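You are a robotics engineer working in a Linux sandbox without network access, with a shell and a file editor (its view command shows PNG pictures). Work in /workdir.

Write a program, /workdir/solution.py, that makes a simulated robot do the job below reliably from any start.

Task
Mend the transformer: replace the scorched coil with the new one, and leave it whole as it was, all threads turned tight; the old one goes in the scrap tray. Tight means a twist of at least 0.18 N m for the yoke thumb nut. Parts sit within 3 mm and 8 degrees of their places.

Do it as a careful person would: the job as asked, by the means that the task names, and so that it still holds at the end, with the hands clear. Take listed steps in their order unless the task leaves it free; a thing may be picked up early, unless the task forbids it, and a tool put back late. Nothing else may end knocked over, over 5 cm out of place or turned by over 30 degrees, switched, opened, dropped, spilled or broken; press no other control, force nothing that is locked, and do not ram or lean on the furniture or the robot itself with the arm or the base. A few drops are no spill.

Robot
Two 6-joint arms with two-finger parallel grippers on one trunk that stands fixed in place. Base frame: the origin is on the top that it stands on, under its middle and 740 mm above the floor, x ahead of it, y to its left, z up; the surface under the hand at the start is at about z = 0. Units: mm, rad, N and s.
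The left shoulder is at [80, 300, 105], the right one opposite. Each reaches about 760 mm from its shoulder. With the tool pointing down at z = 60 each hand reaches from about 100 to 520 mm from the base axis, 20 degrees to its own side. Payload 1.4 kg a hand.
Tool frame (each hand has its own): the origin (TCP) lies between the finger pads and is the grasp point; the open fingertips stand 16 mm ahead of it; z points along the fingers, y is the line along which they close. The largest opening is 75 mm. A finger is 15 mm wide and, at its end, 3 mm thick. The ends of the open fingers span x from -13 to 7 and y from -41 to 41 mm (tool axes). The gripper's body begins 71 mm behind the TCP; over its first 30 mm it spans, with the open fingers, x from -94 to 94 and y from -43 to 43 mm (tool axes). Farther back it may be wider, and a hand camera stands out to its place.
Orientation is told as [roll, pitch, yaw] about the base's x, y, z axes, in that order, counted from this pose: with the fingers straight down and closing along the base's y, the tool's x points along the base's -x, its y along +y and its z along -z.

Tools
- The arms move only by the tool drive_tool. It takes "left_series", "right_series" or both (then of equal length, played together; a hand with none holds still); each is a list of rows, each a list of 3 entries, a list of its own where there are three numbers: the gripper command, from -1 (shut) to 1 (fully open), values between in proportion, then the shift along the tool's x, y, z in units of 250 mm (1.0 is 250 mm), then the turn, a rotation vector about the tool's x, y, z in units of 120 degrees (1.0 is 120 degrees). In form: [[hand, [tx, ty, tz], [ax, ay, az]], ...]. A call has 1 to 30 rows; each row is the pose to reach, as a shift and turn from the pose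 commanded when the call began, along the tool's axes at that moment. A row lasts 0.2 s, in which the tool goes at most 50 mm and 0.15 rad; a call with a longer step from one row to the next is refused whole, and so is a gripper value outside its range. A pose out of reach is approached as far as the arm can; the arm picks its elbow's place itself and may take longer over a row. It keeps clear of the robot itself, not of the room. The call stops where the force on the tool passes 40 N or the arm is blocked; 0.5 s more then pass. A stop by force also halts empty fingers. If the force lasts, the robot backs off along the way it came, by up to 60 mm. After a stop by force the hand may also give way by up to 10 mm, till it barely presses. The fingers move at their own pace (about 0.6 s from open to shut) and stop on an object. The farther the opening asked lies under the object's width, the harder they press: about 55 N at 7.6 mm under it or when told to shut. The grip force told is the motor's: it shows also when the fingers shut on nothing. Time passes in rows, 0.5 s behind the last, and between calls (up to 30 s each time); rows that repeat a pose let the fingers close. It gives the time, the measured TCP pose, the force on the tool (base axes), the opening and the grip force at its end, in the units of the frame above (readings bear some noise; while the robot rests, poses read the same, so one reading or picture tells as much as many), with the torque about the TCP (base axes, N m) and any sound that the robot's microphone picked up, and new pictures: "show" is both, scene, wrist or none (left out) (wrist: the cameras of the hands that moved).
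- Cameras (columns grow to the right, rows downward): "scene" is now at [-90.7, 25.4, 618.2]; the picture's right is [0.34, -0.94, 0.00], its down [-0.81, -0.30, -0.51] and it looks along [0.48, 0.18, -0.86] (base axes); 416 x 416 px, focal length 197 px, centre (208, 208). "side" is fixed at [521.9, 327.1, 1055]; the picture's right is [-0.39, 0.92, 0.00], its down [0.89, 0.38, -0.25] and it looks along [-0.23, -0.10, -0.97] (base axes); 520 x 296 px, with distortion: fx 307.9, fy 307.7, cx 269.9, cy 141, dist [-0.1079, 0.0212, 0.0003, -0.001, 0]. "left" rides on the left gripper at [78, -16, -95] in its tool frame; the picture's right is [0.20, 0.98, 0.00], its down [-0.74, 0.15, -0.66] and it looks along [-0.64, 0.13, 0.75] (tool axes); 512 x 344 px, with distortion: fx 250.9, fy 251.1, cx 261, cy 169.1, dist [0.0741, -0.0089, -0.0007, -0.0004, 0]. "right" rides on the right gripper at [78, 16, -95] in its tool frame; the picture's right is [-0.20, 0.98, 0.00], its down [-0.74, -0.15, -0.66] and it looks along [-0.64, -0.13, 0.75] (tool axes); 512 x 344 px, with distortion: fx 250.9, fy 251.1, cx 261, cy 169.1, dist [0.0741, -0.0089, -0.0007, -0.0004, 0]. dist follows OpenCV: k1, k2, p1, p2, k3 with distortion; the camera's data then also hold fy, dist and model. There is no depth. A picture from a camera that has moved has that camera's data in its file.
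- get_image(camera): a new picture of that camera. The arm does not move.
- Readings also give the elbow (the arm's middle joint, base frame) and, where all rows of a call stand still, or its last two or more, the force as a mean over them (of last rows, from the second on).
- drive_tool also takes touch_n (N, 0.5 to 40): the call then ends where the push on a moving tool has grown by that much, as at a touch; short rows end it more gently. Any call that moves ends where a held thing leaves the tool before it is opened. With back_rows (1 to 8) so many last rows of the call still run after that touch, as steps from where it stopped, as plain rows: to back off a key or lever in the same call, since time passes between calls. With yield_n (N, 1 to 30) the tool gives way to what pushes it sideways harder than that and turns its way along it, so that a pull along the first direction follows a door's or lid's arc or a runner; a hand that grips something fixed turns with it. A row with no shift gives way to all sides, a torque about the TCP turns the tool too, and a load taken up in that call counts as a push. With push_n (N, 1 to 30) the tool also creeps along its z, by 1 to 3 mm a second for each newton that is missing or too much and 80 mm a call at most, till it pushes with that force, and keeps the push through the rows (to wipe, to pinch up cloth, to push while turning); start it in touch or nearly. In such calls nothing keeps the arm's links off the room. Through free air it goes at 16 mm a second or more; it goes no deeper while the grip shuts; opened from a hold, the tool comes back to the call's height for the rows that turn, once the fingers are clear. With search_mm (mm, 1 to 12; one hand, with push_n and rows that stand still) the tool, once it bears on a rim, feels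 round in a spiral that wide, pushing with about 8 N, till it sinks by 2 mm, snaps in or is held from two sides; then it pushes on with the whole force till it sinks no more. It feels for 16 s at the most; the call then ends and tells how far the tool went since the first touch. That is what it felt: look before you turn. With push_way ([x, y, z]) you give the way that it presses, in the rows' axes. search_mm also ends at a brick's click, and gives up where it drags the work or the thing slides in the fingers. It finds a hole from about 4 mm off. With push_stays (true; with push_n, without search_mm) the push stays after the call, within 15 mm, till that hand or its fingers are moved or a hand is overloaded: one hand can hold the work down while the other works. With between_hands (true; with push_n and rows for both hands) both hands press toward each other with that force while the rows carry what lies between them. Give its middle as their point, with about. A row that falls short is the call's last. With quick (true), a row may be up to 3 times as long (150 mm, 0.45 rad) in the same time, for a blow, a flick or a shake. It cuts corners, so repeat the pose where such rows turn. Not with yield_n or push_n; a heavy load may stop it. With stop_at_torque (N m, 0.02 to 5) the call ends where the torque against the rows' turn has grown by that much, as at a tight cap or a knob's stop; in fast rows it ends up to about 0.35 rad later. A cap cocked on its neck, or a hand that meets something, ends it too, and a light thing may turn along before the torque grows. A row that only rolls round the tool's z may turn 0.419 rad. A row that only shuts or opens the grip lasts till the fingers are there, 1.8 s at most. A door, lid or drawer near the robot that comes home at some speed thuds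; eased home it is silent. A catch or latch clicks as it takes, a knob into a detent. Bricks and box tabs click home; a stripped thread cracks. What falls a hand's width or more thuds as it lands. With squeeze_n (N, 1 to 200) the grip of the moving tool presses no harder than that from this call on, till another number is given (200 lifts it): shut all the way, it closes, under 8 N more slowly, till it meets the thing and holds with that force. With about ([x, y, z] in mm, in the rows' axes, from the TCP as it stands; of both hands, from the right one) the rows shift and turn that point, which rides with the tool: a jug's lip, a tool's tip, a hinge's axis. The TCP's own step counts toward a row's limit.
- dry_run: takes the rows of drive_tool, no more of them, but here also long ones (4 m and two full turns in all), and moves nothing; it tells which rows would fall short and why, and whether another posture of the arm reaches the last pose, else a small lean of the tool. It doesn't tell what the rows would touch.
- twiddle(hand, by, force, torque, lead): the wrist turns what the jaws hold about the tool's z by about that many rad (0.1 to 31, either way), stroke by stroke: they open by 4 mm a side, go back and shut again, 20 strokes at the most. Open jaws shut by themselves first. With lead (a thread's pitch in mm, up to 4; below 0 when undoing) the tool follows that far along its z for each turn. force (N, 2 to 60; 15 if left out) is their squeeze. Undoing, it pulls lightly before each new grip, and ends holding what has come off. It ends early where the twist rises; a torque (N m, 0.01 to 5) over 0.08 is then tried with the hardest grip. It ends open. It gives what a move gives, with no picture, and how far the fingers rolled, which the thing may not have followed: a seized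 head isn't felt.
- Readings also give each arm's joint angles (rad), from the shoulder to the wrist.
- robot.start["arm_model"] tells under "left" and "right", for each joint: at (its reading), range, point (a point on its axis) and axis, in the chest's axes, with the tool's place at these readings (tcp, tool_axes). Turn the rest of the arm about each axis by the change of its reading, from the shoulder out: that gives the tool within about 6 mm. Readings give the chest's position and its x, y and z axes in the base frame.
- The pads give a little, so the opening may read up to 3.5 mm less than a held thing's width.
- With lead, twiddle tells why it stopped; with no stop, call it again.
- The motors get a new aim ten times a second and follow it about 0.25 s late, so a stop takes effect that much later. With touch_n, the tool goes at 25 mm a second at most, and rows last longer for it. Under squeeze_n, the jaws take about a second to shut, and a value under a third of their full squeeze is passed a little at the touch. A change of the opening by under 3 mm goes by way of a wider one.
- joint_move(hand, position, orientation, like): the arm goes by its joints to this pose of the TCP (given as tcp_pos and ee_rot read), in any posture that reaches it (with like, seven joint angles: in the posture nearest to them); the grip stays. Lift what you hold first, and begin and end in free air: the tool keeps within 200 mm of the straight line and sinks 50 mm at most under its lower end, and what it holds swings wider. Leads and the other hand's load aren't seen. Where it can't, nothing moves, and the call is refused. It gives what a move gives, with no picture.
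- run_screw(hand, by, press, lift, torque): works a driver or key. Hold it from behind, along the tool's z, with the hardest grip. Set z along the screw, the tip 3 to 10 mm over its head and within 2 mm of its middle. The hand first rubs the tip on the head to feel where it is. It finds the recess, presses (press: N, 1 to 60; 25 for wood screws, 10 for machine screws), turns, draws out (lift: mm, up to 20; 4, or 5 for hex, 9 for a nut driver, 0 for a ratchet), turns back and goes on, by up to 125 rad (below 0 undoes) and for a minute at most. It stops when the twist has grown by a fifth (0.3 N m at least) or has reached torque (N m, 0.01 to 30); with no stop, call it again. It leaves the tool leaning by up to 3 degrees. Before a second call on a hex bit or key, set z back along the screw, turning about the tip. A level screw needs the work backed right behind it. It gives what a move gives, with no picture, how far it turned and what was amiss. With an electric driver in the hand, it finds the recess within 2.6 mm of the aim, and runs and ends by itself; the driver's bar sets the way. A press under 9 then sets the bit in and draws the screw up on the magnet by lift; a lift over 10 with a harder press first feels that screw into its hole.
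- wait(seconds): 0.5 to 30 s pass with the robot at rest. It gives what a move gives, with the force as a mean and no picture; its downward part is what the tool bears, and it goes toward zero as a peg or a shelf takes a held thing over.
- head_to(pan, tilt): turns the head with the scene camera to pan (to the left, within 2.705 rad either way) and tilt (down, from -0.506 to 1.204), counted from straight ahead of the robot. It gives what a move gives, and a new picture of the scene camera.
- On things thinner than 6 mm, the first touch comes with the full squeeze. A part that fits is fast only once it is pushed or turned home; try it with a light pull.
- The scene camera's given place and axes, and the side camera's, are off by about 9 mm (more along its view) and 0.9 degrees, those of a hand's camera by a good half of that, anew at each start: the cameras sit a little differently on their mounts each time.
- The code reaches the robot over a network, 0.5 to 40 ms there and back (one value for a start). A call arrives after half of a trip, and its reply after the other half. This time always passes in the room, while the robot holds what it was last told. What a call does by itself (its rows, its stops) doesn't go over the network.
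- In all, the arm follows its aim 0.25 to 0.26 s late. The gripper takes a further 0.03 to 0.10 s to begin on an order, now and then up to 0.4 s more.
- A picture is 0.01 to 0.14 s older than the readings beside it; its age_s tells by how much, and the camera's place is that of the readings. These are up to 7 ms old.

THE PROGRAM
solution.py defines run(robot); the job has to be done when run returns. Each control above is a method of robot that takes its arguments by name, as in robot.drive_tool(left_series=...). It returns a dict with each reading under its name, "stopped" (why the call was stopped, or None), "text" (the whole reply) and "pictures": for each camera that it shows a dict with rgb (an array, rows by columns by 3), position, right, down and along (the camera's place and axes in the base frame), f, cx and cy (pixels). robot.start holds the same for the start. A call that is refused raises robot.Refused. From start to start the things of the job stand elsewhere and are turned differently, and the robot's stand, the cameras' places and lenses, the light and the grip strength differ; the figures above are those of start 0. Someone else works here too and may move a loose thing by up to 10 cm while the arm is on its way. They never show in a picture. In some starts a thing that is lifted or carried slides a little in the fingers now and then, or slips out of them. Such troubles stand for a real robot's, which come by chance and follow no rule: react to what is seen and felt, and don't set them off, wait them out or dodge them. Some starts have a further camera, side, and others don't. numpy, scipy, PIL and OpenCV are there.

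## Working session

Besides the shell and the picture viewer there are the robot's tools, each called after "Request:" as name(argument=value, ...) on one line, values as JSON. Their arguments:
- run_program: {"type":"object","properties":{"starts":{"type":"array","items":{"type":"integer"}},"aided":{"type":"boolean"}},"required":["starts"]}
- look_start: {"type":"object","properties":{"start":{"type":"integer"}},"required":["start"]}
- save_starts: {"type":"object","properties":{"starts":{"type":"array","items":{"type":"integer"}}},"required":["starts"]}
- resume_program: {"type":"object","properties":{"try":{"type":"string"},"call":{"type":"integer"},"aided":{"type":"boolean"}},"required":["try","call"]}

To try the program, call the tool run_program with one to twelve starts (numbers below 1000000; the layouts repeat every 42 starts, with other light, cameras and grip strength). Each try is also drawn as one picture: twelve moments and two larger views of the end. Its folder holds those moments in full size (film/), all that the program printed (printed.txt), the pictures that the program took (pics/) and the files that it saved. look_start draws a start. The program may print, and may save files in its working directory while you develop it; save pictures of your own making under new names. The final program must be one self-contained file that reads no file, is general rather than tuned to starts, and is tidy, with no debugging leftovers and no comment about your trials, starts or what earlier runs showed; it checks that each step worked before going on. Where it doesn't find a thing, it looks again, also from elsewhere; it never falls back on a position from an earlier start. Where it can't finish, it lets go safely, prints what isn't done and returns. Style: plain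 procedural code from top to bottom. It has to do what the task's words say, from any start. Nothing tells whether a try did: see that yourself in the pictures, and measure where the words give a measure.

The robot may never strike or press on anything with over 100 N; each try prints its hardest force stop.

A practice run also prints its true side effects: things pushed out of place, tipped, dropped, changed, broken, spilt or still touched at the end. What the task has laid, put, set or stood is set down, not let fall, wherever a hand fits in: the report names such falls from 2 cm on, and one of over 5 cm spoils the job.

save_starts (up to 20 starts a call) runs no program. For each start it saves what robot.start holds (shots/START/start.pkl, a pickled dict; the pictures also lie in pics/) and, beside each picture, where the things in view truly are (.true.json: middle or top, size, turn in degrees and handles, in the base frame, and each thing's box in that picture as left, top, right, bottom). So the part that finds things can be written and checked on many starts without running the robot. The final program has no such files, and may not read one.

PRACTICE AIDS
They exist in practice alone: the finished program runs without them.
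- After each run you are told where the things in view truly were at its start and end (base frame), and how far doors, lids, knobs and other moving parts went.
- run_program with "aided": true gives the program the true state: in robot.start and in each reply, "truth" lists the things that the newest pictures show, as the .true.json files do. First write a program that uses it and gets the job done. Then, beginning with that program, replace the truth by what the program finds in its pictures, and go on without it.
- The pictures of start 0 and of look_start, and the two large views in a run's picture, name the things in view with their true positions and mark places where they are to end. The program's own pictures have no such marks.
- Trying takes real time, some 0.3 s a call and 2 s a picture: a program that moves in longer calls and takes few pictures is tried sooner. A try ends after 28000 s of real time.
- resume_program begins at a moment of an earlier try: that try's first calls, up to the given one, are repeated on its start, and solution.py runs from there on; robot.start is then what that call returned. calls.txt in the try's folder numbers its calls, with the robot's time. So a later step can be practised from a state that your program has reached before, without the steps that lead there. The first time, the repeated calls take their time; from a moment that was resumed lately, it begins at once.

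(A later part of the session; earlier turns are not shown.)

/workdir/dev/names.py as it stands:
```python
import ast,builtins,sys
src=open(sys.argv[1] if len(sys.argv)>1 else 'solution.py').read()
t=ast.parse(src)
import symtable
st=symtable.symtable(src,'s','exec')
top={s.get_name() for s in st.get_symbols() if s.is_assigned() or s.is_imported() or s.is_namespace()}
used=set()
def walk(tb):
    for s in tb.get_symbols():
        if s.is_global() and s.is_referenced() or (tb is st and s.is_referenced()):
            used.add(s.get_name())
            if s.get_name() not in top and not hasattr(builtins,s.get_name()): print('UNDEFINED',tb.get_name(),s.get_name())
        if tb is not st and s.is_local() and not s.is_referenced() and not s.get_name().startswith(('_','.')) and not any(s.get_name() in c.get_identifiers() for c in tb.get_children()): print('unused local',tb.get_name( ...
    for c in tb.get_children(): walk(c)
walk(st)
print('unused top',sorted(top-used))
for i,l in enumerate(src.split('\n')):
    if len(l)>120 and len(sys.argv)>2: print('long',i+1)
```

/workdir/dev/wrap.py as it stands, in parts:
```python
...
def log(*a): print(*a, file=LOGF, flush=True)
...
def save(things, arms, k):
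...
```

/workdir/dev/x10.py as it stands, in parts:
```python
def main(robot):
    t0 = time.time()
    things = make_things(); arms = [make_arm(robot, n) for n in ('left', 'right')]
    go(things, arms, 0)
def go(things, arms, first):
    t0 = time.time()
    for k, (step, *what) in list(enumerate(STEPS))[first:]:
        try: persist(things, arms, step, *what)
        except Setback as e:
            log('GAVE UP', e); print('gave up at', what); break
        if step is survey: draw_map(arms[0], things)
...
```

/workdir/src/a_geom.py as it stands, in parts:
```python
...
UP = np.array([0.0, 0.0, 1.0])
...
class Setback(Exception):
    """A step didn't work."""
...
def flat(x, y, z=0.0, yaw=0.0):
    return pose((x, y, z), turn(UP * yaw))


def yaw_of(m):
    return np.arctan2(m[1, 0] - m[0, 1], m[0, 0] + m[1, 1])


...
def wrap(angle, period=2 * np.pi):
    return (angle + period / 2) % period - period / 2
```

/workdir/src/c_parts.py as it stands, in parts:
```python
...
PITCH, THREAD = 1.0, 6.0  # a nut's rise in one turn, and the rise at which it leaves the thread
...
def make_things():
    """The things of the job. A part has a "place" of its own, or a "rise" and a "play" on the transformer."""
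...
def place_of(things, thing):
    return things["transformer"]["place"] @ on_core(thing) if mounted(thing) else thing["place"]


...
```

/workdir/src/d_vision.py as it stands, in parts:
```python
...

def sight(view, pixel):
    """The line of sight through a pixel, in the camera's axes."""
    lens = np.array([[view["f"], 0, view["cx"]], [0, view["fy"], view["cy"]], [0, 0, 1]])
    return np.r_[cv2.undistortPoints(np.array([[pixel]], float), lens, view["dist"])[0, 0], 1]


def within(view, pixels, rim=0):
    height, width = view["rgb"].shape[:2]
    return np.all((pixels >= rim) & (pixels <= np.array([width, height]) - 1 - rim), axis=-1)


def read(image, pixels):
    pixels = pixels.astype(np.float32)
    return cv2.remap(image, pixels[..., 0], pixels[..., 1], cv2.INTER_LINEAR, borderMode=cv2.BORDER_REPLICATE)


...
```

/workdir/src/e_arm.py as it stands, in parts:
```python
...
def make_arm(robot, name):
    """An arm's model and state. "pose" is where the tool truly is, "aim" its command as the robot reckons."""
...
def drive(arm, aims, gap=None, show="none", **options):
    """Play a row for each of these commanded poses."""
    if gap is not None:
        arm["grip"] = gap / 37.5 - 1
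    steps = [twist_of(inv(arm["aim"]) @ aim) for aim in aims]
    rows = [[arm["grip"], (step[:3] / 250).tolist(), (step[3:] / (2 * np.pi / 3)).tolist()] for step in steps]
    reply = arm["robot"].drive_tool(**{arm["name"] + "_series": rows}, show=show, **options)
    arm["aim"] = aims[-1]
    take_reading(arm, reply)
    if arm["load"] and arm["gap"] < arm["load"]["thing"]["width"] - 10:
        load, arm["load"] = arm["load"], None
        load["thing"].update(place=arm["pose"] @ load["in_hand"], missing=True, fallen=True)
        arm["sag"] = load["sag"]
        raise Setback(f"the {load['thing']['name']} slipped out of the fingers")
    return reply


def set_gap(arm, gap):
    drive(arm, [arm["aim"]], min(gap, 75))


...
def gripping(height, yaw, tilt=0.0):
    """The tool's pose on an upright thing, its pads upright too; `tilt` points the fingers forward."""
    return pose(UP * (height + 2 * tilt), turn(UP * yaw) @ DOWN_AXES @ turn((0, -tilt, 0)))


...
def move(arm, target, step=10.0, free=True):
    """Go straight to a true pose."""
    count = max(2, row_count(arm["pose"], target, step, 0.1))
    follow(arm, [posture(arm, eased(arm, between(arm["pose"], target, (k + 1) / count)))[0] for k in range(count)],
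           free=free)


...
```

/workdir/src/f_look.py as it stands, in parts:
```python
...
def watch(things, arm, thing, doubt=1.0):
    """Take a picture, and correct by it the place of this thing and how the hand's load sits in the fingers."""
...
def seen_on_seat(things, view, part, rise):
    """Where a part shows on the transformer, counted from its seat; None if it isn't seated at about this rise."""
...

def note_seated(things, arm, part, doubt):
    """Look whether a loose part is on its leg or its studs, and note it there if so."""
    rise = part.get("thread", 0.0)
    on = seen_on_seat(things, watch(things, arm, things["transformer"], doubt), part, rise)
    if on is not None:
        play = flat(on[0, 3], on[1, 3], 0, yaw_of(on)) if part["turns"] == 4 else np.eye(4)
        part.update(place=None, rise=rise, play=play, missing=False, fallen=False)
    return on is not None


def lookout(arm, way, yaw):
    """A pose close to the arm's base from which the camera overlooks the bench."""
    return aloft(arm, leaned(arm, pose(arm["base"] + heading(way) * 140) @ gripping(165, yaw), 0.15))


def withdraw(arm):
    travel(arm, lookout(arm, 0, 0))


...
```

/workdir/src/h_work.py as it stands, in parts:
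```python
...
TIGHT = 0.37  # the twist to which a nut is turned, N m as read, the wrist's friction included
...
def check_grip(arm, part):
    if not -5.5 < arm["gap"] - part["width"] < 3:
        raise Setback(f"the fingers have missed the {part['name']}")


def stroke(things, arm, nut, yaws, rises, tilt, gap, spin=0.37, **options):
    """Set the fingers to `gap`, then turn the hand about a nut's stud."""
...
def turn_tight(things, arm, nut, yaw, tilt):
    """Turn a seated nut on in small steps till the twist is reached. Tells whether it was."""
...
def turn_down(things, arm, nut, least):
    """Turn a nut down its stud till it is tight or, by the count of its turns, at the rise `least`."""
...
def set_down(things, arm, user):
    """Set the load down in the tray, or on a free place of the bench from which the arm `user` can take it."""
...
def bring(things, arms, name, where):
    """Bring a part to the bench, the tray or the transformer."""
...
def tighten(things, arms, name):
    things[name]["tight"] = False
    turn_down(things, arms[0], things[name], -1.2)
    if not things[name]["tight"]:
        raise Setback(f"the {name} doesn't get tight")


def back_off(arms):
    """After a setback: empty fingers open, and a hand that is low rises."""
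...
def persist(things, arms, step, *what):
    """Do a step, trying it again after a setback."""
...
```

```bash
cd /workdir && cat src/h_*.py; cat dev/wrap.py
```

```text
# ---------------------------------------------------------------- turning the nuts

TIGHT = 0.37  # the twist to which a nut is turned, N m as read, the wrist's friction included


def approach(things, arm, part, grasp):
    """Bring the open fingers round a part, looking at it on the way."""
    planned = place_of(things, part)
    hand, arm["grip"] = planned @ grasp, opening(part) / 37.5 - 1
    travel(arm, aloft(arm, hand @ pose(-UP * np.clip(SAFE_HEIGHT - hand[2, 3], 0, 130))))
    for height, doubt in ((part["body"]["size"][2] + 24 - part["grip"] + 8 * part["fallen"], 2.5), (0, 1), (0, 1)):
        watch(things, arm, part, doubt)
        if apart(place_of(things, part), planned) > 40:
            raise Setback(f"the {part['name']} has been moved")
        alike = turnings(place_of(things, part), 180 if "thread" in part and part["fallen"] else part["turns"])
        place = max(alike, key=lambda turned: turned[:3, 0] @ planned[:3, 0])
        if not mounted(part):
            part["place"] = place
        move(arm, lifted(place @ grasp, height))


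def check_grip(arm, part):
    if not -5.5 < arm["gap"] - part["width"] < 3:
        raise Setback(f"the fingers have missed the {part['name']}")


def stroke(things, arm, nut, yaws, rises, tilt, gap, spin=0.37, **options):
    """Set the fingers to `gap`, then turn the hand about a nut's stud."""
    seat = things["transformer"]["place"] @ nut["seat"]
    count = max(1, int(np.ceil(abs(yaws[1] - yaws[0]) / spin)))
    postures = [posture(arm, eased(arm, seat @ gripping(nut["grip"] + rise, yaw, tilt)))[0]
                for yaw, rise in np.linspace(*zip(yaws, rises), count + 1)[1:]]
    drive(arm, [arm["aim"]] + lead(arm, postures), gap, quick=True, **options)
    if arm["stopped"] and "stop_at_torque" not in options:
        raise Setback(f"the {nut['name']} doesn't turn: {arm['stopped']}")
    if gap == 0:
        check_grip(arm, nut)


def comes_free(things, arm, nut, grasp):
    """Pull lightly at the nut in the fingers, and tell whether it comes along."""
    hand, height = place_of(things, nut) @ grasp, arm["pose"][2, 3]
    move(arm, lifted(hand, 8), 4, free=False)
    log('  pull', round(arm["pose"][2, 3] - height, 1))
    if arm["pose"][2, 3] - height > 4:
        return True
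    move(arm, hand, 4, free=False)
    return False


def unscrew(things, arm, nut):
    """Turn a nut off its thread. Gives the grasp in which the fingers then hold it."""
    tilt, low, high = plan_strokes(things, arm, nut)
    approach(things, arm, nut, gripping(nut["grip"], low, tilt))
    gain, grasp = (high - low) / (2 * np.pi) * PITCH, gripping(nut["grip"], high, tilt)
    for count in range(int(2 * THREAD / gain)):
        rises = (nut["rise"], min(nut["rise"] + gain, THREAD))
        stroke(things, arm, nut, (low, high), rises, tilt, 0)
        nut["rise"] = rises[1]
        if nut["rise"] == THREAD and comes_free(things, arm, nut, grasp):
            return grasp
        if count % 4 == 0:
            watch(things, arm, nut)
        stroke(things, arm, nut, (high, low), (nut["rise"],) * 2, tilt, 42)
    raise Setback(f"the {nut['name']} doesn't come off")


def follow_nut(things, arm, nut):
    """Look at a nut that is being turned down, and note it if it has stayed higher than was reckoned."""
    view = watch(things, arm, nut)
    on = seen_on_seat(things, view, nut, nut["rise"])
    on = seen_on_seat(things, view, nut, THREAD) if on is None else on
    if on is not None and on[2, 3] > nut["rise"] + 1.8:
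        nut["rise"] = min(THREAD, on[2, 3] - 0.5)


def turn_tight(things, arm, nut, yaw, tilt):
    """Turn a seated nut on in small steps till the twist is reached. Tells whether it was."""
    watch(things, arm, nut)
    move(arm, place_of(things, nut) @ gripping(nut["grip"], yaw, tilt))
    set_gap(arm, 0)
    check_grip(arm, nut)
    twists = [0.0]
    for step in range(16):
        stroke(things, arm, nut, (yaw, yaw - 0.035 * (step + 1)), (nut["rise"],) * 2, tilt, None, 1.0)
        twists.append(arm["torque"][2])
        if np.mean(twists[-2:]) > TIGHT:
            log('TIGHT', np.array(twists))
            return True
    log('NOT TIGHT', np.array(twists))
    stroke(things, arm, nut, (yaw - 0.56, yaw), (nut["rise"],) * 2, tilt, 42)
    nut["rise"] -= 0.56 * PITCH / (2 * np.pi)
    return False


def turn_down(things, arm, nut, least):
    """Turn a nut down its stud till it is tight or, by the count of its turns, at the rise `least`."""
    tilt, low, high = plan_strokes(things, arm, nut)
    approach(things, arm, nut, gripping(nut["grip"], high, tilt))
    lead_per_rad = PITCH / (2 * np.pi)
    for count in range(int(3 * THREAD / lead_per_rad / (high - low))):
        end = max(low, high - (nut["rise"] - least) / lead_per_rad)
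        rises = np.array([nut["rise"], nut["rise"] - (high - end) * lead_per_rad])
        press = 3 if rises[0] > THREAD - PITCH else 0
        stroke(things, arm, nut, (high, end), rises - press, tilt, 0, 0.37 if rises[1] > 1.3 else 0.135,
               stop_at_torque=0.25)
        hand, midway, stopped = inv(place_of(things, nut)) @ arm["pose"], (end + high) / 2, arm["stopped"]
        yaw = midway + wrap(yaw_of(hand[:3, :3] @ DOWN_AXES) - midway)
        nut["rise"] -= (high - yaw) * lead_per_rad
        log('  rise', round(nut["rise"], 2))
        if stopped:
            relax(arm)
        if count % 4 == 3 or stopped:
            follow_nut(things, arm, nut)
        if stopped and nut["rise"] > 2.5:
            stroke(things, arm, nut, (yaw, high), (nut["rise"],) * 2, tilt, 0)
            nut["rise"] += (high - yaw) * lead_per_rad
            continue
        if nut["rise"] > least + 0.05:
            stroke(things, arm, nut, (yaw, high), (nut["rise"],) * 2, tilt, 42)
            nut["tight"] = bool(stopped) and turn_tight(things, arm, nut, high, tilt)
        if nut["tight"] or nut["rise"] <= least + 0.05:
            relax(arm)
            set_gap(arm, 45)
            move(arm, lifted(arm["pose"], 22), free=False)
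            return
    raise Setback(f"the {nut['name']} doesn't go down its thread")


# ---------------------------------------------------------------- taking and putting

def toppled(part):
    return not mounted(part) and lean_of(part["place"]) > 0.35


def pick_up(things, arm, part, where):
    """Take a part from the bench or off the transformer, in a grasp that suits `where` it is to go."""
    roll, miss = 0.0, np.zeros(3)
    if mounted(part) and "thread" in part:
        grasp = unscrew(things, arm, part)
    else:
        grasp, roll = plan_righting(things, arm, part) if toppled(part) else (plan_grasp(things, arm, part, where), 0)
        approach(things, arm, part, grasp)
        set_gap(arm, 0)
        check_grip(arm, part)
        miss = (inv(arm["pose"]) @ place_of(things, part) @ grasp)[:3, 3] * (1, 0, 1)
    place, seized = place_of(things, part), pose(miss) @ inv(grasp)
    rise = part["entry"] + 12 if mounted(part) else 25 if off_core(things, part) else STUD_TOP + 10 - place[2, 3]
    arm["load"] = {"thing": part, "where": where, "grasp": grasp, "roll": roll, "seized": seized, "in_hand": seized,
                   "sag": arm["sag"]}
    part.update(place=None, rise=None, fallen=False)
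    move(arm, lifted(place @ grasp, rise), 5, free=False)
    update_map(arm, things)


def let_go(arm):
    """Open the fingers round a load that stands on something, and draw them clear of it."""
    load, arm["load"] = arm["load"], None
    part, arm["sag"] = load["thing"], load["sag"]
    part.update(place=arm["pose"] @ load["in_hand"], missing=True, fallen=True)
    relax(arm)
    set_gap(arm, part["width"] + (10 if load["roll"] else 18))
    way = -arm["pose"][:3, 2] if load["roll"] else UP
    move(arm, pose(way * (part["body"]["size"][2] + 26 - part["grip"])) @ arm["pose"], free=False)


def set_down(things, arm, user):
    """Set the load down in the tray, or on a free place of the bench from which the arm `user` can take it."""
    load, tray = arm["load"], things["tray"]
    part, grasp = load["thing"], load["grasp"]
    if load["where"] == "tray":
        travel(arm, aloft(arm, best_goal(things, arm, part, "tray", grasp)[1] @ grasp))
        watch(things, arm, tray, 2.5)
        place = best_goal(things, arm, part, "tray", grasp)[1]
    else:
        place = free_place(things, arm, user)
        travel(arm, aloft(arm, place @ grasp))
        follow_load(things, arm, look(arm))
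    hand = eased(arm, place @ inv(load["in_hand"]))
    hand = lifted(hand, lowest(part["body"], place) - lowest(part["body"], hand @ load["in_hand"]))
    travel(arm, lifted(hand, 60))
    move(arm, lifted(hand, 20))
    touch_down(arm, hand)
    log('set down', part['name'], show(arm["pose"] @ load["in_hand"]), round(arm["pose"][2, 3] - hand[2, 3], 1))
    let_go(arm)
    if not load["roll"]:
        part.update(missing=False, fallen=False, place=flat(*part["place"][:3, 3], yaw_of(part["place"])))
        try:
            watch(things, arm, part, 1.5)
        finally:
            part["fallen"] = part["missing"]


def rub(arm, middle, shifts):
    follow(arm, [posture(arm, eased(arm, pose(shift) @ middle))[0] for shift in shifts], free=False)


def feel_round(arm, middle, reach, start):
    """Rub the load to and fro through the tool pose `middle`, each time in a new direction."""
    rub(arm, middle, [heading(start + phase / 4) * reach * np.sin(phase) for phase in np.linspace(0, 4 * np.pi, 29)[1:]])


def work_in(arm):
    """Let the yoke bear with its own weight, and rub it about, so that it doesn't hang on the studs' shoulders."""
    middle, arm["sag"] = arm["pose"], arm["load"]["sag"]
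    lines = [way * 8 * np.sin(phase) for way in middle[:3, :2].T for phase in np.linspace(0, 2 * np.pi, 15)[1:]]
    rub(arm, middle, lines + [heading(phase) * (10 - phase / 2) for phase in np.linspace(0, 20, 45)])


def fit_on(things, arm):
    """Put the load on its leg or its studs."""
    load, core = arm["load"], things["transformer"]
    part, entry = load["thing"], load["thing"]["entry"]
    seat = inv(core["place"]) @ best_goal(things, arm, part, "transformer", load["grasp"])[1]
    ends = np.outer((-1, 1), part["body"]["size"] * (1, 0, 0))

    def hand(height):
        return core["place"] @ lifted(seat, height) @ inv(load["in_hand"])

    def seen():
        """How far the load is beside its seat, and how far its higher end is above it."""
        watch(things, arm, core)
        on = inv(core["place"] @ seat) @ arm["pose"] @ load["in_hand"]
        return norm(on[:2, 3]), carry(on, ends)[:, 2].max()

    travel(arm, aloft(arm, hand(0)))
    watch(things, arm, core, 2.5)
    for attempt in range(3):
        for height in (entry + 13, entry + 7):
            move(arm, hand(height))
            watch(things, arm, core)
        middle = hand(0)
        move(arm, hand(entry - 6), 2.5, free=False)
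        middle[2, 3], (beside, above) = arm["pose"][2, 3], seen()
        for k, start in enumerate((0, 0.4, 0.2, 0.6)):
            if above < entry - 2.5:
                break
            log('FEEL', k)
            feel_round(arm, lifted(middle, -3 - k), 3.5 + k, start + attempt)
            beside, above = seen()
        if above < entry - 2.5 and beside < 3.5:
            touch_down(arm, hand(0))
            if seen()[1] < 3:
                if part["name"] == "yoke":
                    work_in(arm)
                let_go(arm)
                if note_seated(things, arm, part, 1):
                    return
                raise Setback(f"the {part['name']} hasn't stayed on its seat")
        move(arm, lifted(arm["pose"], entry + 7 - above), 5, free=False)
    raise Setback(f"the {part['name']} doesn't go on")


# ---------------------------------------------------------------- the job

def off_core(things, part):
    """Whether a part lies well clear of the transformer."""
    if mounted(part):
        return False
    points = carry(inv(things["transformer"]["place"]) @ part["place"], part["body"]["edges"][:, :3])
    return bool(np.all(np.any(np.abs(points[:, :2]) > things["transformer"]["body"]["size"][:2] + 8, axis=1)))


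def is_at(things, part, where):
    if where == "transformer" or mounted(part):
        return where == "transformer" and mounted(part)
    if where == "bench":
        return off_core(things, part)
    middle = carry(inv(things["tray"]["place"]) @ part["place"], UP * part["middle"])
    return bool(np.all(np.abs(middle) < (55, 40, 40)))


def find_again(things, arms, thing):
    """Find a thing that isn't where it was, if that is so."""
    if not thing["missing"]:
        return
    if thing["fallen"]:
        arm, seat = arms[0], things["transformer"]["place"] @ thing["seat"]
        if apart(thing["place"], seat) < 50:
            travel(arm, aloft(arm, flat(*seat[:3, 3]) @ gripping(thing["grip"], azimuth(arm, seat))))
            if note_seated(things, arm, thing, 2.5):
                return
    arm = min(arms, key=lambda arm: radius(arm, thing["place"]) - 200 * (arm is arms[0]))
    if not look_round(things, arm, thing):
        withdraw(arm)
        search(things, arms, thing)


def take(things, arms, part, where):
    """Pick a part up. One that lies awkwardly is first put in a handy place, by the arm that is nearer to it."""
    arm = arms[0]
    far = not mounted(part) and (radius(arm, part["place"]) > 420 or behind_trunk(arm, part["place"]))
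    if far:
        arm = min(arms, key=lambda arm: radius(arm, part["place"]))
    if arm is not arms[0]:
        withdraw(arms[0])
        if arm["landmark"] != part["name"]:
            search(things, [arm], part)
    refresh(things, arm)
    pick_up(things, arm, part, "bench" if far or toppled(part) else where)


def bring(things, arms, name, where):
    """Bring a part to the bench, the tray or the transformer."""
    part = things[name]
    for _ in range(8):
        if not any(arm["load"] for arm in arms):
            find_again(things, arms, part)
            if is_at(things, part, where):
                return
            take(things, arms, part, where)
        arm = arms[0] if arms[0]["load"] else arms[1]
        if arm["load"]["where"] == "transformer":
            fit_on(things, arm)
        else:
            set_down(things, arm, arms[0])
        if arm is not arms[0]:
            withdraw(arm)
        update_map(arms[0], things)
    raise Setback(f"the {name} doesn't get to the {where}")


def screw_on(things, arms, name):
    """Put a nut on and run it down to the yoke, but no farther: alone, it would only lever the yoke's far end up."""
    bring(things, arms, name, "transformer")
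    turn_down(things, arms[0], things[name], 0.1)


def tighten(things, arms, name):
    things[name]["tight"] = False
    turn_down(things, arms[0], things[name], -1.2)
    if not things[name]["tight"]:
        raise Setback(f"the {name} doesn't get tight")


def back_off(arms):
    """After a setback: empty fingers open, and a hand that is low rises."""
    for arm in arms:
        if arm["views"]:
            relax(arm)
            if not arm["load"]:
                set_gap(arm, max(arm["gap"] + 18, 45))
            rise = SAFE_HEIGHT - underside(arm, arm["pose"])
            if rise > 10:
                move(arm, lifted(arm["pose"], min(60, rise)), free=False)


def persist(things, arms, step, *what):
    """Do a step, trying it again after a setback."""
    for attempt in range(8):
        try:
            if attempt:
                back_off(arms)
                find_again(things, arms, things["transformer"])
                find_again(things, arms, things["tray"])
            log('STEP', step.__name__, what)
            return step(things, arms, *what)
        except Setback as setback:
            print(f"Setback: {setback}.")
            log('SETBACK', setback)
    raise Setback("it went wrong again and again")


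STEPS = [(survey,), (bring, "first nut", "bench"), (bring, "second nut", "bench"), (bring, "yoke", "bench"),
         (bring, "old coil", "tray"), (bring, "new coil", "transformer"), (bring, "yoke", "transformer"),
         (screw_on, "first nut"), (screw_on, "second nut"), (tighten, "second nut"), (tighten, "first nut")]


# ---- dev only
import pickle, time, traceback
np.set_printoptions(precision=2, suppress=True, linewidth=220)
LOGF = open('log.txt', 'w'); LOG = []; NCALL = [0]; LAST = [None]; START = [None]
def log(*a): print(*a, file=LOGF, flush=True)
class Spy:
    def __init__(s, robot): s.r = robot; s.start = robot.start; s.Refused = robot.Refused; LAST[0] = START[0] = robot.start
    def __getattr__(s, name):
        def call(**kw):
            try: r = getattr(s.r, name)(**kw)
            except s.Refused as e:
                log('REFUSED', name, e); raise
            NCALL[0] += 1; LAST[0] = r
            h = kw.get('hand') or kw.get('camera') or ('left' if 'left_series' in kw else 'right')
            if h not in ('left', 'right'): h = 'left'
            opts = {k: v for k, v in kw.items() if not k.endswith('series')}
            n = len(kw.get(h + '_series', []))
            extra = [l for l in r['text'].split('\n') if l and not l.startswith(('left_', 'right_', 'chest', 'head', 'clock', 'left joints', 'right joints', 'stops so'))]
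            if name != 'get_image':
                log('#%d' % NCALL[0], name, h, n, opts, 't', r.get('clock'), 'p', r.get(h + '_tcp_pos'), r.get(h + '_ee_rot'), 'F', r.get(h + '_contact_force'), 'T', r.get(h + '_torque'), 'gap', r.get(h + '_finger_gap'), r.get(h + '_grasp_force'), extra)
            else: log('#%d' % NCALL[0], 'image', kw['camera'], 't', r.get('clock'))
            LOG.append(dict(n=NCALL[0], name=name, kw=kw, r=r))
            return r
        return call
def truth(name, r=None):
    return [t for t in (r or LAST[0]).get('truth', []) if t['name'] == name and 'centre' in t]
def true_flat(name, r=None, k=0):
    t = truth(name, r)[k]
    return flat(*t['centre'][:2], t['foot_top_z'][0], np.radians(t['yaw']))
def show(m): return '(%.1f %.1f %.1f | yaw %.1f lean %.1f)' % (*m[:3, 3], np.degrees(yaw_of(m)), np.degrees(lean_of(m)))
def six(v): return '[%.1f %.1f %.1f | %.1f %.1f %.1f]' % (*v[:3], *np.degrees(v[3:]))
def overlay(view, items, name, k=2):
    im = cv2.resize((255 * (view['rgb'][:, :, ::-1] / 255.) ** 0.7).astype(np.uint8), None, fx=k, fy=k, interpolation=cv2.INTER_CUBIC)
    back = inv(view['camera'])
    for (body, place), col in zip(items, [(0, 255, 255), (255, 0, 255), (255, 255, 0), (0, 255, 0)]):
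        others = view.get('fingers', []) + [(b, back @ p) for b, p in items if b is not body]
        uv = (project(view, carry(back @ place, outline(view, body, back @ place, others)[0])) + .5) * k - .5
        for u in uv: cv2.circle(im, (int(round(u[0] * 4)), int(round(u[1] * 4))), 3, col, -1, cv2.LINE_AA, 2)
    cv2.imwrite('o_%03d_%s.jpg' % (NCALL[0], name), im)
def draw_map(arm, things, marks=()):
    im = np.hstack([cv2.resize(np.uint8(255 - 255 * arm['crowding'][k][::-1, ::-1]), None, fx=3, fy=3, interpolation=cv2.INTER_NEAREST) for k in (0, 3, 7)])
    cv2.imwrite('map_%s_%03d.png' % (arm['name'], NCALL[0]), im)
def strip(o):
    if isinstance(o, dict): return {k: (None if k in ('robot', 'solids') else strip(v)) for k, v in o.items()}
    if isinstance(o, (list, tuple)): return type(o)(strip(v) for v in o)
    return o
def checkpoint(*objs):
    pickle.dump(strip(objs), open('cp_%d.pkl' % NCALL[0], 'wb')); log('CHECKPOINT', NCALL[0])
def restore(robot, run, n):
    objs = pickle.load(open('/workdir/runs/%s/cp_%d.pkl' % (run, n), 'rb')); NCALL[0] = n
    def put(o):
        if isinstance(o, dict):
            if 'robot' in o: o['robot'] = robot
            for k, v in o.items():
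                if k != 'robot': put(v)
        if isinstance(o, (list, tuple)):
            for v in o: put(v)
    put(objs); return objs
def run(robot):
    try: main(Spy(robot))
    except Exception: log(traceback.format_exc()); print(traceback.format_exc()[-900:])
    pickle.dump(LOG, open('log.pkl', 'wb'))
def save(things, arms, k):
    keep = [(a.pop('robot'), [v.pop('paint') for v in a['views']]) for a in arms]
    sol = {n: t.pop('solids') for n, t in things.items() if 'solids' in t}
    for a in arms:
        for v in a['views']: v['rgb'] = v['rgb'].astype(np.uint8)
    pickle.dump((things, arms, k), open('cp_%d.pkl' % NCALL[0], 'wb')); log('CHECKPOINT', NCALL[0], 'next step', k)
    for a, (r, ps) in zip(arms, keep):
        a['robot'] = r
        for v, p in zip(a['views'], ps): v['paint'] = p; v['rgb'] = v['rgb'].astype(np.float32)
    for n in sol: things[n]['solids'] = sol[n]
def resume(robot, run, n):
    things, arms, k = pickle.load(open('/workdir/runs/%s/cp_%d.pkl' % (run, n), 'rb')); NCALL[0] = n
    fresh = make_things()
    for name, t in things.items(): t.update({key: v for key, v in fresh[name].items() if key not in ('place', 'rise', 'missing', 'fallen', 'play', 'tight') or key not in t})
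    for a in arms:
        a['robot'] = robot
        for v in a['views']:
            w = make_view(dict(rgb=v['rgb'], position=(0, 0, 0), right=(1, 0, 0), down=(0, 1, 0), along=(0, 0, 1), f=1, cx=0, cy=0)); v['paint'], v['rgb'] = w['paint'], w['rgb']
    return things, arms, k
```

```bash
cd /workdir && python3 - <<'E'
import re
p='src/h_work.py'; s=open(p).read()
s=s.replace('''TIGHT = 0.37  # the twist to which a nut is turned, N m as read, the wrist's friction included
''','''TIGHT, FIRM = 0.36, 0.5  # the twist that a nut needs and the one it is turned to: N m as read, with the friction
''')
s=s.replace('''    if not -5.5 < arm["gap"] - part["width"] < 3:
        raise''','''    if not -5.5 < arm["gap"] - part["width"] < 3:
        raise''')
old=s[s.index('    if gap == 0:\n        check_grip(arm, nut)'):s.index('def comes_free')]
s=s.replace(old,'''    if gap == 0 and arm["gap"] < nut["width"] - 10:
        nut.update(place=place_of(things, nut), rise=None, missing=True, fallen=True)
    if gap == 0:
        check_grip(arm, nut)


''')
old=s[s.index('def turn_tight'):s.index('def turn_down')]
s=s.replace(old,'''def turn_tight(things, arm, nut, yaw, tilt):
    """Turn a seated nut on in small steps till it is firm or the fingers slip. Tells whether it is tight then."""
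    watch(things, arm, nut)
    move(arm, place_of(things, nut) @ gripping(nut["grip"], yaw, tilt))
    set_gap(arm, 0)
    check_grip(arm, nut)
    last, most = 0.0, 0.0
    for turned in np.arange(1, 19) * 0.035:
        stroke(things, arm, nut, (yaw, yaw - turned), (nut["rise"],) * 2, tilt, None, 1.0)
        last, most = arm["torque"][2], max(most, (last + arm["torque"][2]) / 2)
        log('  twist', last)
        if most > FIRM:
            break
    log('TIGHT' if most >= TIGHT else 'NOT TIGHT', most)
    if most < TIGHT:
        stroke(things, arm, nut, (yaw - turned, yaw), (nut["rise"],) * 2, tilt, 42)
        nut["rise"] -= turned * PITCH / (2 * np.pi)
    return most >= TIGHT


''')
old=s[s.index('def tighten'):s.index('def back_off')]
s=s.replace(old,'''def tighten(things, arms, name):
    """Turn a nut tight. If it isn't within a turn past its seat, it may have stayed higher than was reckoned."""
    nut = things[name]
    bring(things, arms, name, "transformer")
    nut.update(tight=False, rise=max(nut["rise"], -0.5))
    turn_down(things, arms[0], nut, -1.2)
    if not nut["tight"]:
        raise Setback(f"the {name} doesn't get tight")


''')
old=s[s.index('    raise Setback("it went wrong again and again")'):]
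s=s.replace(old,'''    raise Setback("it went wrong again and again")


def clear_away(things, arms):
    """Set down whatever a hand still holds, and draw the hands back."""
    for arm in arms:
        for _ in range(3):
            try:
                back_off([arm])
                if arm["load"]:
                    arm["load"]["where"] = "bench"
                    set_down(things, arm, arm)
                if arm["views"]:
                    withdraw(arm)
                break
            except Setback as setback:
                print(f"Setback: {setback}.")


STEPS = [("find the things", survey),
         ("take the first nut off", bring, "first nut", "bench"),
         ("take the second nut off", bring, "second nut", "bench"),
         ("lift the yoke off", bring, "yoke", "bench"),
         ("put the scorched coil in the tray", bring, "old coil", "tray"),
         ("put the new coil on", bring, "new coil", "transformer"),
         ("put the yoke back", bring, "yoke", "transformer"),
         ("screw the first nut on", screw_on, "first nut"),
         ("screw the second nut on", screw_on, "second nut"),
         ("tighten the second nut", tighten, "second nut"),
         ("tighten the first nut", tighten, "first nut")]


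def run(robot):
    things, arms = make_things(), [make_arm(robot, name) for name in ("left", "right")]
    report = "The transformer is mended."
    for count, (_, *step) in enumerate(STEPS):
        try:
            persist(things, arms, *step)
            save(things, arms, count + 1)
        except Setback:
            report = "Not done: " + "; ".join(title for title, *_ in STEPS[count:]) + "."
            break
    clear_away(things, arms)
    print(report)
''')
open(p,'w').write(s)

p='src/f_look.py'; s=open(p).read()
old=s[s.index('def note_seated'):s.index('def lookout')]
s=s.replace(old,'''def note_seated(things, arm, part, doubt):
    """Look whether a loose part is on its leg or its studs, and note it there if so."""
    view = watch(things, arm, things["transformer"], doubt)
    for rise in (THREAD, 1.5) if "thread" in part else (0.0,):
        on = seen_on_seat(things, view, part, rise)
        if on is not None:
            play = flat(on[0, 3], on[1, 3], 0, yaw_of(on)) if part["turns"] == 4 else np.eye(4)
            part.update(place=None, rise=rise, play=play, missing=False, fallen=False)
            return True
    return False


''')
open(p,'w').write(s)

p='src/e_arm.py'; s=open(p).read()
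s=s.replace('''    reply = arm["robot"].drive_tool(**{arm["name"] + "_series": rows}, show=show, **options)
''','''    try:
        reply = arm["robot"].drive_tool(**{arm["name"] + "_series": rows}, show=show, **options)
    except arm["robot"].Refused as refusal:
        raise Setback(f"a move was refused: {refusal}") from refusal
''')
open(p,'w').write(s)

p='src/d_vision.py'; s=open(p).read()
old=s[s.index('def sight'):s.index('def within')]
s=s.replace(old,'')
open(p,'w').write(s)

p='dev/wrap.py'; s=open(p).read()
s=s.replace('def run(robot):\n    try: main','job = run\ndef run(robot):\n    try: main')
open(p,'w').write(s)
open('dev/x10.py','w').write('''def main(robot):
    job(robot)
def go(things, arms, first):
    for k, (_, step, *what) in list(enumerate(STEPS))[first:]:
        try: persist(things, arms, step, *what)
        except Setback as e:
            log('GAVE UP', e); print('gave up at', what); break
        save(things, arms, k + 1)
    clear_away(things, arms)
''')
E
grep -n "COPPER\|sight(" src/*.py dev/wrap.py | head; ./mk.sh dev/x10.py && python3 dev/names.py; python3 dev/lay.py | head -50
```

```text
src/b_shapes.py:5:BENCH, PLATE, BRASS, RED, BLUE, BROWN, COPPER, IRON, STEEL, FINGER, HOLE, OTHER = range(12)
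unused local box x
unused local box y
unused local box half_x
unused local box half_y
unused local box low
unused local box high
unused local drum x
unused local drum y
unused local drum rings
unused local moved axes
unused local fingers side
unused local fingers rings
unused local fingers z
unused local fingers inner
unused local fingers outer
unused local body_of without
unused local surroundings without
unused local turnings place
unused local in_the_way back
unused local floors camera
unused local floors core
unused local pick_out doubt
unused local free_place half_y
unused local stroke tilt
unused local stroke seat
unused local rub middle
unused local feel_round reach
unused local feel_round start
unused local run robot
unused local truth name
unused local draw_map things
unused local draw_map marks
unused top ['COPPER', 'checkpoint', 'draw_map', 'go', 'restore', 'resume', 'time', 'true_flat']
 0 L nuts 202 306 yoke 244 old 222 new 381 tray 453 | R nuts 424 509 yoke 460 old 442 new 252 tray 782 |  yaw-rel L -128
 1 L nuts 232 218 yoke 207 old 214 new 365 tray 542 | R nuts 449 625 yoke 537 old 498 new 564 tray 827 |  yaw-rel L -84
 2 L nuts 157 289 yoke 216 old 187 new 431 tray 421 | R nuts 460 498 yoke 471 old 464 new 532 tray 818 |  yaw-rel L -140
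 3 L nuts 266 234 yoke 234 old 244 new 387 tray 406 | R nuts 379 550 yoke 464 old 427 new 281 tray 650 |  yaw-rel L -79
 4 L nuts 415 272 yoke 340 old 373 new 338 tray 385 | R nuts 266 427 yoke 344 old 309 new 573 tray 792 |  yaw-rel L -34
 5 L nuts 155 327 yoke 241 old 279 new 586 tray 163 | R nuts 491 361 yoke 422 old 393 new 280 tray 690 |  yaw-rel L -11
 6 L nuts 185 359 yoke 272 old 233 new 517 tray 411 | R nuts 572 562 yoke 560 old 564 new 231 tray 742 |  yaw-rel L 171
 7 L nuts 265 374 yoke 311 old 288 new 527 tray 482 | R nuts 407 519 yoke 458 old 434 new 294 tray 805 |  yaw-rel L -129
 8 L nuts 191 309 yoke 241 old 270 new 376 tray 434 | R nuts 709 658 yoke 678 old 668 new 487 tray 945 |  yaw-rel L -45
 9 L nuts 287 369 yoke 319 old 302 new 356 tray 372 | R nuts 394 532 yoke 460 old 430 new 261 tray 691 |  yaw-rel L -118
10 L nuts 229 377 yoke 299 old 266 new 293 tray 436 | R nuts 521 638 yoke 576 old 551 new 335 tray 806 |  yaw-rel L -148
11 L nuts 539 687 yoke 611 old 644 new 892 tray 362 | R nuts 275 410 yoke 338 old 369 new 532 tray 295 |  yaw-rel L 32
12 L nuts 219 287 yoke 239 old 226 new 335 tray 181 | R nuts 385 459 yoke 415 old 400 new 536 tray 714 |  yaw-rel L -114
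13 L nuts 176 348 yoke 261 old 223 new 259 tray 462 | R nuts 533 567 yoke 543 old 537 new 390 tray 797 |  yaw-rel L -169
14 L nuts 390 448 yoke 411 old 399 new 440 tray 230 | R nuts 472 647 yoke 560 old 520 new 287 tray 524 |  yaw-rel L -110
15 L nuts 399 320 yoke 351 old 370 new 251 tray 363 | R nuts 459 604 yoke 529 old 497 new 443 tray 767 |  yaw-rel L -63
16 L nuts 256 284 yoke 256 old 253 new 404 tray 485 | R nuts 368 505 yoke 433 old 403 new 201 tray 824 |  yaw-rel L -99
17 L nuts 636 478 yoke 555 old 591 new 768 tray 220 | R nuts 179 256 yoke 203 old 187 new 226 tray 474 |  yaw-rel L -25
18 L nuts 163 250 yoke 191 old 174 new 281 tray 432 | R nuts 566 741 yoke 653 old 615 new 482 tray 938 |  yaw-rel L -121
19 L nuts 232 408 yoke 321 old 359 new 579 tray 209 | R nuts 501 491 yoke 488 old 488 new 209 tray 670 |  yaw-rel L 0
20 L nuts 398 366 yoke 372 old 381 new 225 tray 394 | R nuts 326 502 yoke 414 old 376 new 386 tray 655 |  yaw-rel L -79
21 L nuts 304 210 yoke 246 old 270 new 415 tray 321 | R nuts 423 584 yoke 502 old 467 new 191 tray 724 |  yaw-rel L -56
22 L nuts 190 242 yoke 199 old 215 new 292 tray 314 | R nuts 685 534 yoke 608 old 575 new 443 tray 893 |  yaw-rel L -70
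24 L nuts 242 383 yoke 307 old 277 new 280 tray 410 | R nuts 493 612 yoke 548 old 523 new 340 tray 788 |  yaw-rel L -144
25 L nuts 218 324 yoke 262 old 239 new 430 tray 393 | R nuts 405 478 yoke 434 old 419 new 190 tray 740 |  yaw-rel L -128
26 L nuts 233 330 yoke 272 old 252 new 377 tray 497 | R nuts 465 608 yoke 534 old 502 new 299 tray 738 |  yaw-rel L -124
27 L nuts 257 232 yoke 229 old 238 new 365 tray 397 | R nuts 419 594 yoke 506 old 467 new 247 tray 776 |  yaw-rel L -81
28 L nuts 199 350 yoke 270 old 237 new 255 tray 501 | R nuts 513 613 yoke 558 old 537 new 372 tray 818 |  yaw-rel L -150
29 L nuts 166 339 yoke 251 old 290 new 544 tray 301 | R nuts 538 479 yoke 503 old 491 new 303 tray 808 |  yaw-rel L -9
30 L nuts 240 279 yoke 246 old 239 new 400 tray 397 | R nuts 395 538 yoke 464 old 432 new 288 tray 706 |  yaw-rel L -103
31 L nuts 263 357 yoke 301 old 324 new 298 tray 536 | R nuts 630 500 yoke 562 old 535 new 413 tray 746 |  yaw-rel L -56
32 L nuts 339 310 yoke 313 old 323 new 413 tray 392 | R nuts 346 521 yoke 434 old 395 new 225 tray 685 |  yaw-rel L -80
33 L nuts 239 228 yoke 217 old 223 new 358 tray 398 | R nuts 385 543 yoke 462 old 427 new 356 tray 752 |  yaw-rel L -86
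34 L nuts 245 243 yoke 228 old 231 new 382 tray 389 | R nuts 361 492 yoke 423 old 394 new 304 tray 779 |  yaw-rel L -89
35 L nuts 273 246 yoke 245 old 254 new 402 tray 523 | R nuts 441 616 yoke 529 old 490 new 335 tray 792 |  yaw-rel L -80
36 L nuts 252 300 yoke 264 old 255 new 506 tray 431 | R nuts 426 586 yoke 504 old 469 new 285 tray 795 |  yaw-rel L -106
37 L nuts 247 224 yoke 219 old 227 new 365 tray 476 | R nuts 498 668 yoke 582 old 545 new 509 tray 819 |  yaw-rel L -81
38 L nuts 262 361 yoke 303 old 282 new 477 tray 483 | R nuts 472 625 yoke 547 old 514 new 221 tray 826 |  yaw-rel L -125
39 L nuts 198 326 yoke 255 old 227 new 409 tray 409 | R nuts 496 619 yoke 554 old 527 new 503 tray 776 |  yaw-rel L -138
40 L nuts 300 288 yoke 280 old 286 new 292 tray 361 | R nuts 517 685 yoke 600 old 563 new 407 tray 845 |  yaw-rel L -85
41 L nuts 198 155 yoke 155 old 170 new 272 tray 424 | R nuts 406 563 yoke 483 old 449 new 438 tray 756 |  yaw-rel L -73
```

Request:
run_program(starts=[11,14,41,0], aided=true)

```text
start 11: the program ran to its end; ended at 816 s after 421 calls; force stops 0; side effects: none; picture: runs/025_start11/film.png
truly, at the start (base frame, mm): transformer core middle [388.0, -216.0, 57.0], turned -25.0 degrees; red transformer coil middle [352.0, -200.0, 55.0], turned -25.0 degrees; new coil middle [577.0, -428.0, 22.0], turned -70.0 degrees; core yoke middle [388.0, -216.0, 91.0], turned -25.0 degrees; yoke thumb nut middle [308.0, -179.0, 111.0], turned -25.0 degrees; yoke thumb nut middle [468.0, -253.0, 111.0], turned -25.0 degrees; scorched coil middle [423.0, -232.0, 55.0], turned -25.0 degrees; scrap tray top [194.0, -37.0, 4.0], turned -63.0 degrees; leaflet middle [584.0, -95.0, 133.0], turned -46.0 degrees; scrap tray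 middle [194.0, -37.0, 20.0], turned -63.0 degrees
truly, at the end (base frame, mm): transformer core middle [388.0, -216.0, 57.0], turned -25.0 degrees; red transformer coil middle [353.0, -200.0, 55.0], turned -25.0 degrees; new coil middle [423.0, -233.0, 55.0], turned -115.0 degrees; core yoke middle [388.0, -217.0, 91.0], turned -25.0 degrees; yoke thumb nut middle [308.0, -179.0, 111.0], turned 93.0 degrees; yoke thumb nut middle [468.0, -253.0, 111.0], turned 166.0 degrees; scorched coil middle [190.0, -49.0, 26.0], turned 117.0 degrees; scrap tray top [194.0, -37.0, 4.0], turned -63.0 degrees; scrap tray middle [194.0, -37.0, 20.0], turned -63.0 degrees; leaflet middle [584.0, -95.0, 133.0], turned -46.0 degrees
The transformer is mended.

start 14: the program ran to its end; ended at 417 s after 203 calls; force stops 0; side effects: none; picture: runs/025_start14/film.png
truly, at the start (base frame, mm): transformer core middle [430.0, 121.0, 57.0], turned -136.0 degrees; red transformer coil middle [458.0, 148.0, 55.0], turned -136.0 degrees; new coil middle [259.0, -93.0, 22.0], turned -171.0 degrees; core yoke middle [430.0, 121.0, 91.0], turned -136.0 degrees; yoke thumb nut middle [493.0, 182.0, 111.0], turned -136.0 degrees; yoke thumb nut middle [367.0, 59.0, 111.0], turned -136.0 degrees; scorched coil middle [402.0, 93.0, 55.0], turned -136.0 degrees; scrap tray top [260.0, 185.0, 4.0], turned -160.0 degrees; scrap tray middle [260.0, 185.0, 20.0], turned -160.0 degrees; marker pen middle [191.0, -417.0, 9.0], turned -155.0 degrees; leaflet middle [494.0, -108.0, 133.0], turned -136.0 degrees
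truly, at the end (base frame, mm): transformer core middle [430.0, 121.0, 57.0], turned -136.0 degrees; red transformer coil middle [458.0, 148.0, 55.0], turned -136.0 degrees; new coil middle [259.0, -93.0, 22.0], turned -171.0 degrees; core yoke middle [274.0, 167.0, 45.0], turned -118.0 degrees; yoke thumb nut middle [274.0, 369.0, 8.0], turned -40.0 degrees; yoke thumb nut middle [351.0, 367.0, 8.0], turned -100.0 degrees; scorched coil middle [323.0, 461.0, 22.0], turned -148.0 degrees; scrap tray top [263.0, 184.0, 4.0], turned -160.0 degrees; scrap tray middle [263.0, 184.0, 20.0], turned -160.0 degrees; marker pen middle [191.0, -417.0, 9.0], turned -155.0 degrees; leaflet middle [494.0, -108.0, 133.0], turned -136.0 degrees
Setback: the first nut slipped out of the fingers.
Setback: the left arm was stopped: stopped in row 1 (left hand): the held thing left the tool; the commanded pose is now the measured one.
Setback: the yoke slipped out of the fingers.
Setback: the left arm has met something.
Setback: the left arm has met something.
Setback: the left arm has met something.
Setback: the left arm has met something.
Setback: the left arm has met something.
Setback: the left arm has met something.
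Setback: the left arm has met something.
Setback: the left arm has met something.
Not done: put the scorched coil in the tray; put the new coil on; put the yoke back; screw the first nut on; screw the second nut on; tighten the second nut; tighten the first nut.

start 41: the program ran to its end; ended at 704 s after 342 calls; force stops 0; side effects: none; picture: runs/025_start41/film.png
truly, at the start (base frame, mm): transformer core middle [152.0, 175.0, 57.0], turned -127.0 degrees; red transformer coil middle [176.0, 206.0, 55.0], turned -127.0 degrees; new coil middle [243.0, 98.0, 22.0], turned -166.0 degrees; core yoke middle [152.0, 175.0, 91.0], turned -127.0 degrees; yoke thumb nut middle [205.0, 245.0, 111.0], turned -127.0 degrees; yoke thumb nut middle [99.0, 105.0, 111.0], turned -127.0 degrees; scorched coil middle [129.0, 144.0, 55.0], turned -127.0 degrees; scrap tray top [484.0, 326.0, 4.0], turned -125.0 degrees; scrap tray middle [484.0, 326.0, 20.0], turned -125.0 degrees; leaflet middle [352.0, -69.0, 133.0], turned -140.0 degrees
truly, at the end (base frame, mm): transformer core middle [152.0, 175.0, 57.0], turned -127.0 degrees; red transformer coil middle [176.0, 206.0, 55.0], turned -127.0 degrees; new coil middle [128.0, 144.0, 55.0], turned -127.0 degrees; core yoke middle [152.0, 175.0, 91.0], turned -127.0 degrees; yoke thumb nut middle [301.0, 434.0, 8.0], turned -11.0 degrees; yoke thumb nut middle [289.0, 338.0, 13.0], turned 34.0 degrees; scorched coil middle [477.0, 324.0, 26.0], turned -95.0 degrees; scrap tray top [484.0, 326.0, 4.0], turned -125.0 degrees; leaflet middle [352.0, -69.0, 133.0], turned -140.0 degrees; scrap tray middle [484.0, 326.0, 20.0], turned -125.0 degrees
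Setback: the tray isn't where it was.
Setback: the new coil slipped out of the fingers.
Setback: the first nut slipped out of the fingers.
Setback: the first nut isn't where it was.
Setback: the first nut isn't where it was.
Setback: the first nut isn't where it was.
Setback: the first nut isn't where it was.
Setback: the first nut isn't where it was.
Setback: the first nut isn't where it was.
Setback: the first nut isn't where it was.
Not done: screw the first nut on; screw the second nut on; tighten the second nut; tighten the first nut.

start 0: the program ran to its end; ended at 838 s after 402 calls; force stops 0; side effects: none; picture: runs/025_start0/film.png
truly, at the start (base frame, mm): transformer core middle [233.0, 127.0, 57.0], turned -173.0 degrees; red transformer coil middle [271.0, 132.0, 55.0], turned -173.0 degrees; new coil middle [160.0, -68.0, 22.0], turned 10.0 degrees; core yoke middle [233.0, 127.0, 91.0], turned -173.0 degrees; yoke thumb nut middle [320.0, 138.0, 111.0], turned -173.0 degrees; yoke thumb nut middle [145.0, 116.0, 111.0], turned -173.0 degrees; scorched coil middle [194.0, 122.0, 55.0], turned -173.0 degrees; scrap tray top [512.0, 339.0, 4.0], turned -98.0 degrees; scrap tray middle [512.0, 339.0, 20.0], turned -98.0 degrees; marker pen middle [156.0, -453.0, 9.0], turned -155.0 degrees; leaflet middle [515.0, -43.0, 133.0], turned -138.0 degrees
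truly, at the end (base frame, mm): transformer core middle [233.0, 127.0, 57.0], turned -173.0 degrees; red transformer coil middle [271.0, 132.0, 55.0], turned -173.0 degrees; new coil middle [194.0, 122.0, 55.0], turned 97.0 degrees; core yoke middle [233.0, 127.0, 91.0], turned -173.0 degrees; yoke thumb nut middle [320.0, 138.0, 111.0], turned -52.0 degrees; yoke thumb nut middle [145.0, 116.0, 111.0], turned -35.0 degrees; scorched coil middle [508.0, 344.0, 26.0], turned -158.0 degrees; scrap tray top [512.0, 339.0, 4.0], turned -98.0 degrees; marker pen middle [156.0, -453.0, 9.0], turned -155.0 degrees; scrap tray middle [512.0, 339.0, 20.0], turned -98.0 degrees; leaflet middle [515.0, -43.0, 133.0], turned -138.0 degrees
The transformer is mended.
```

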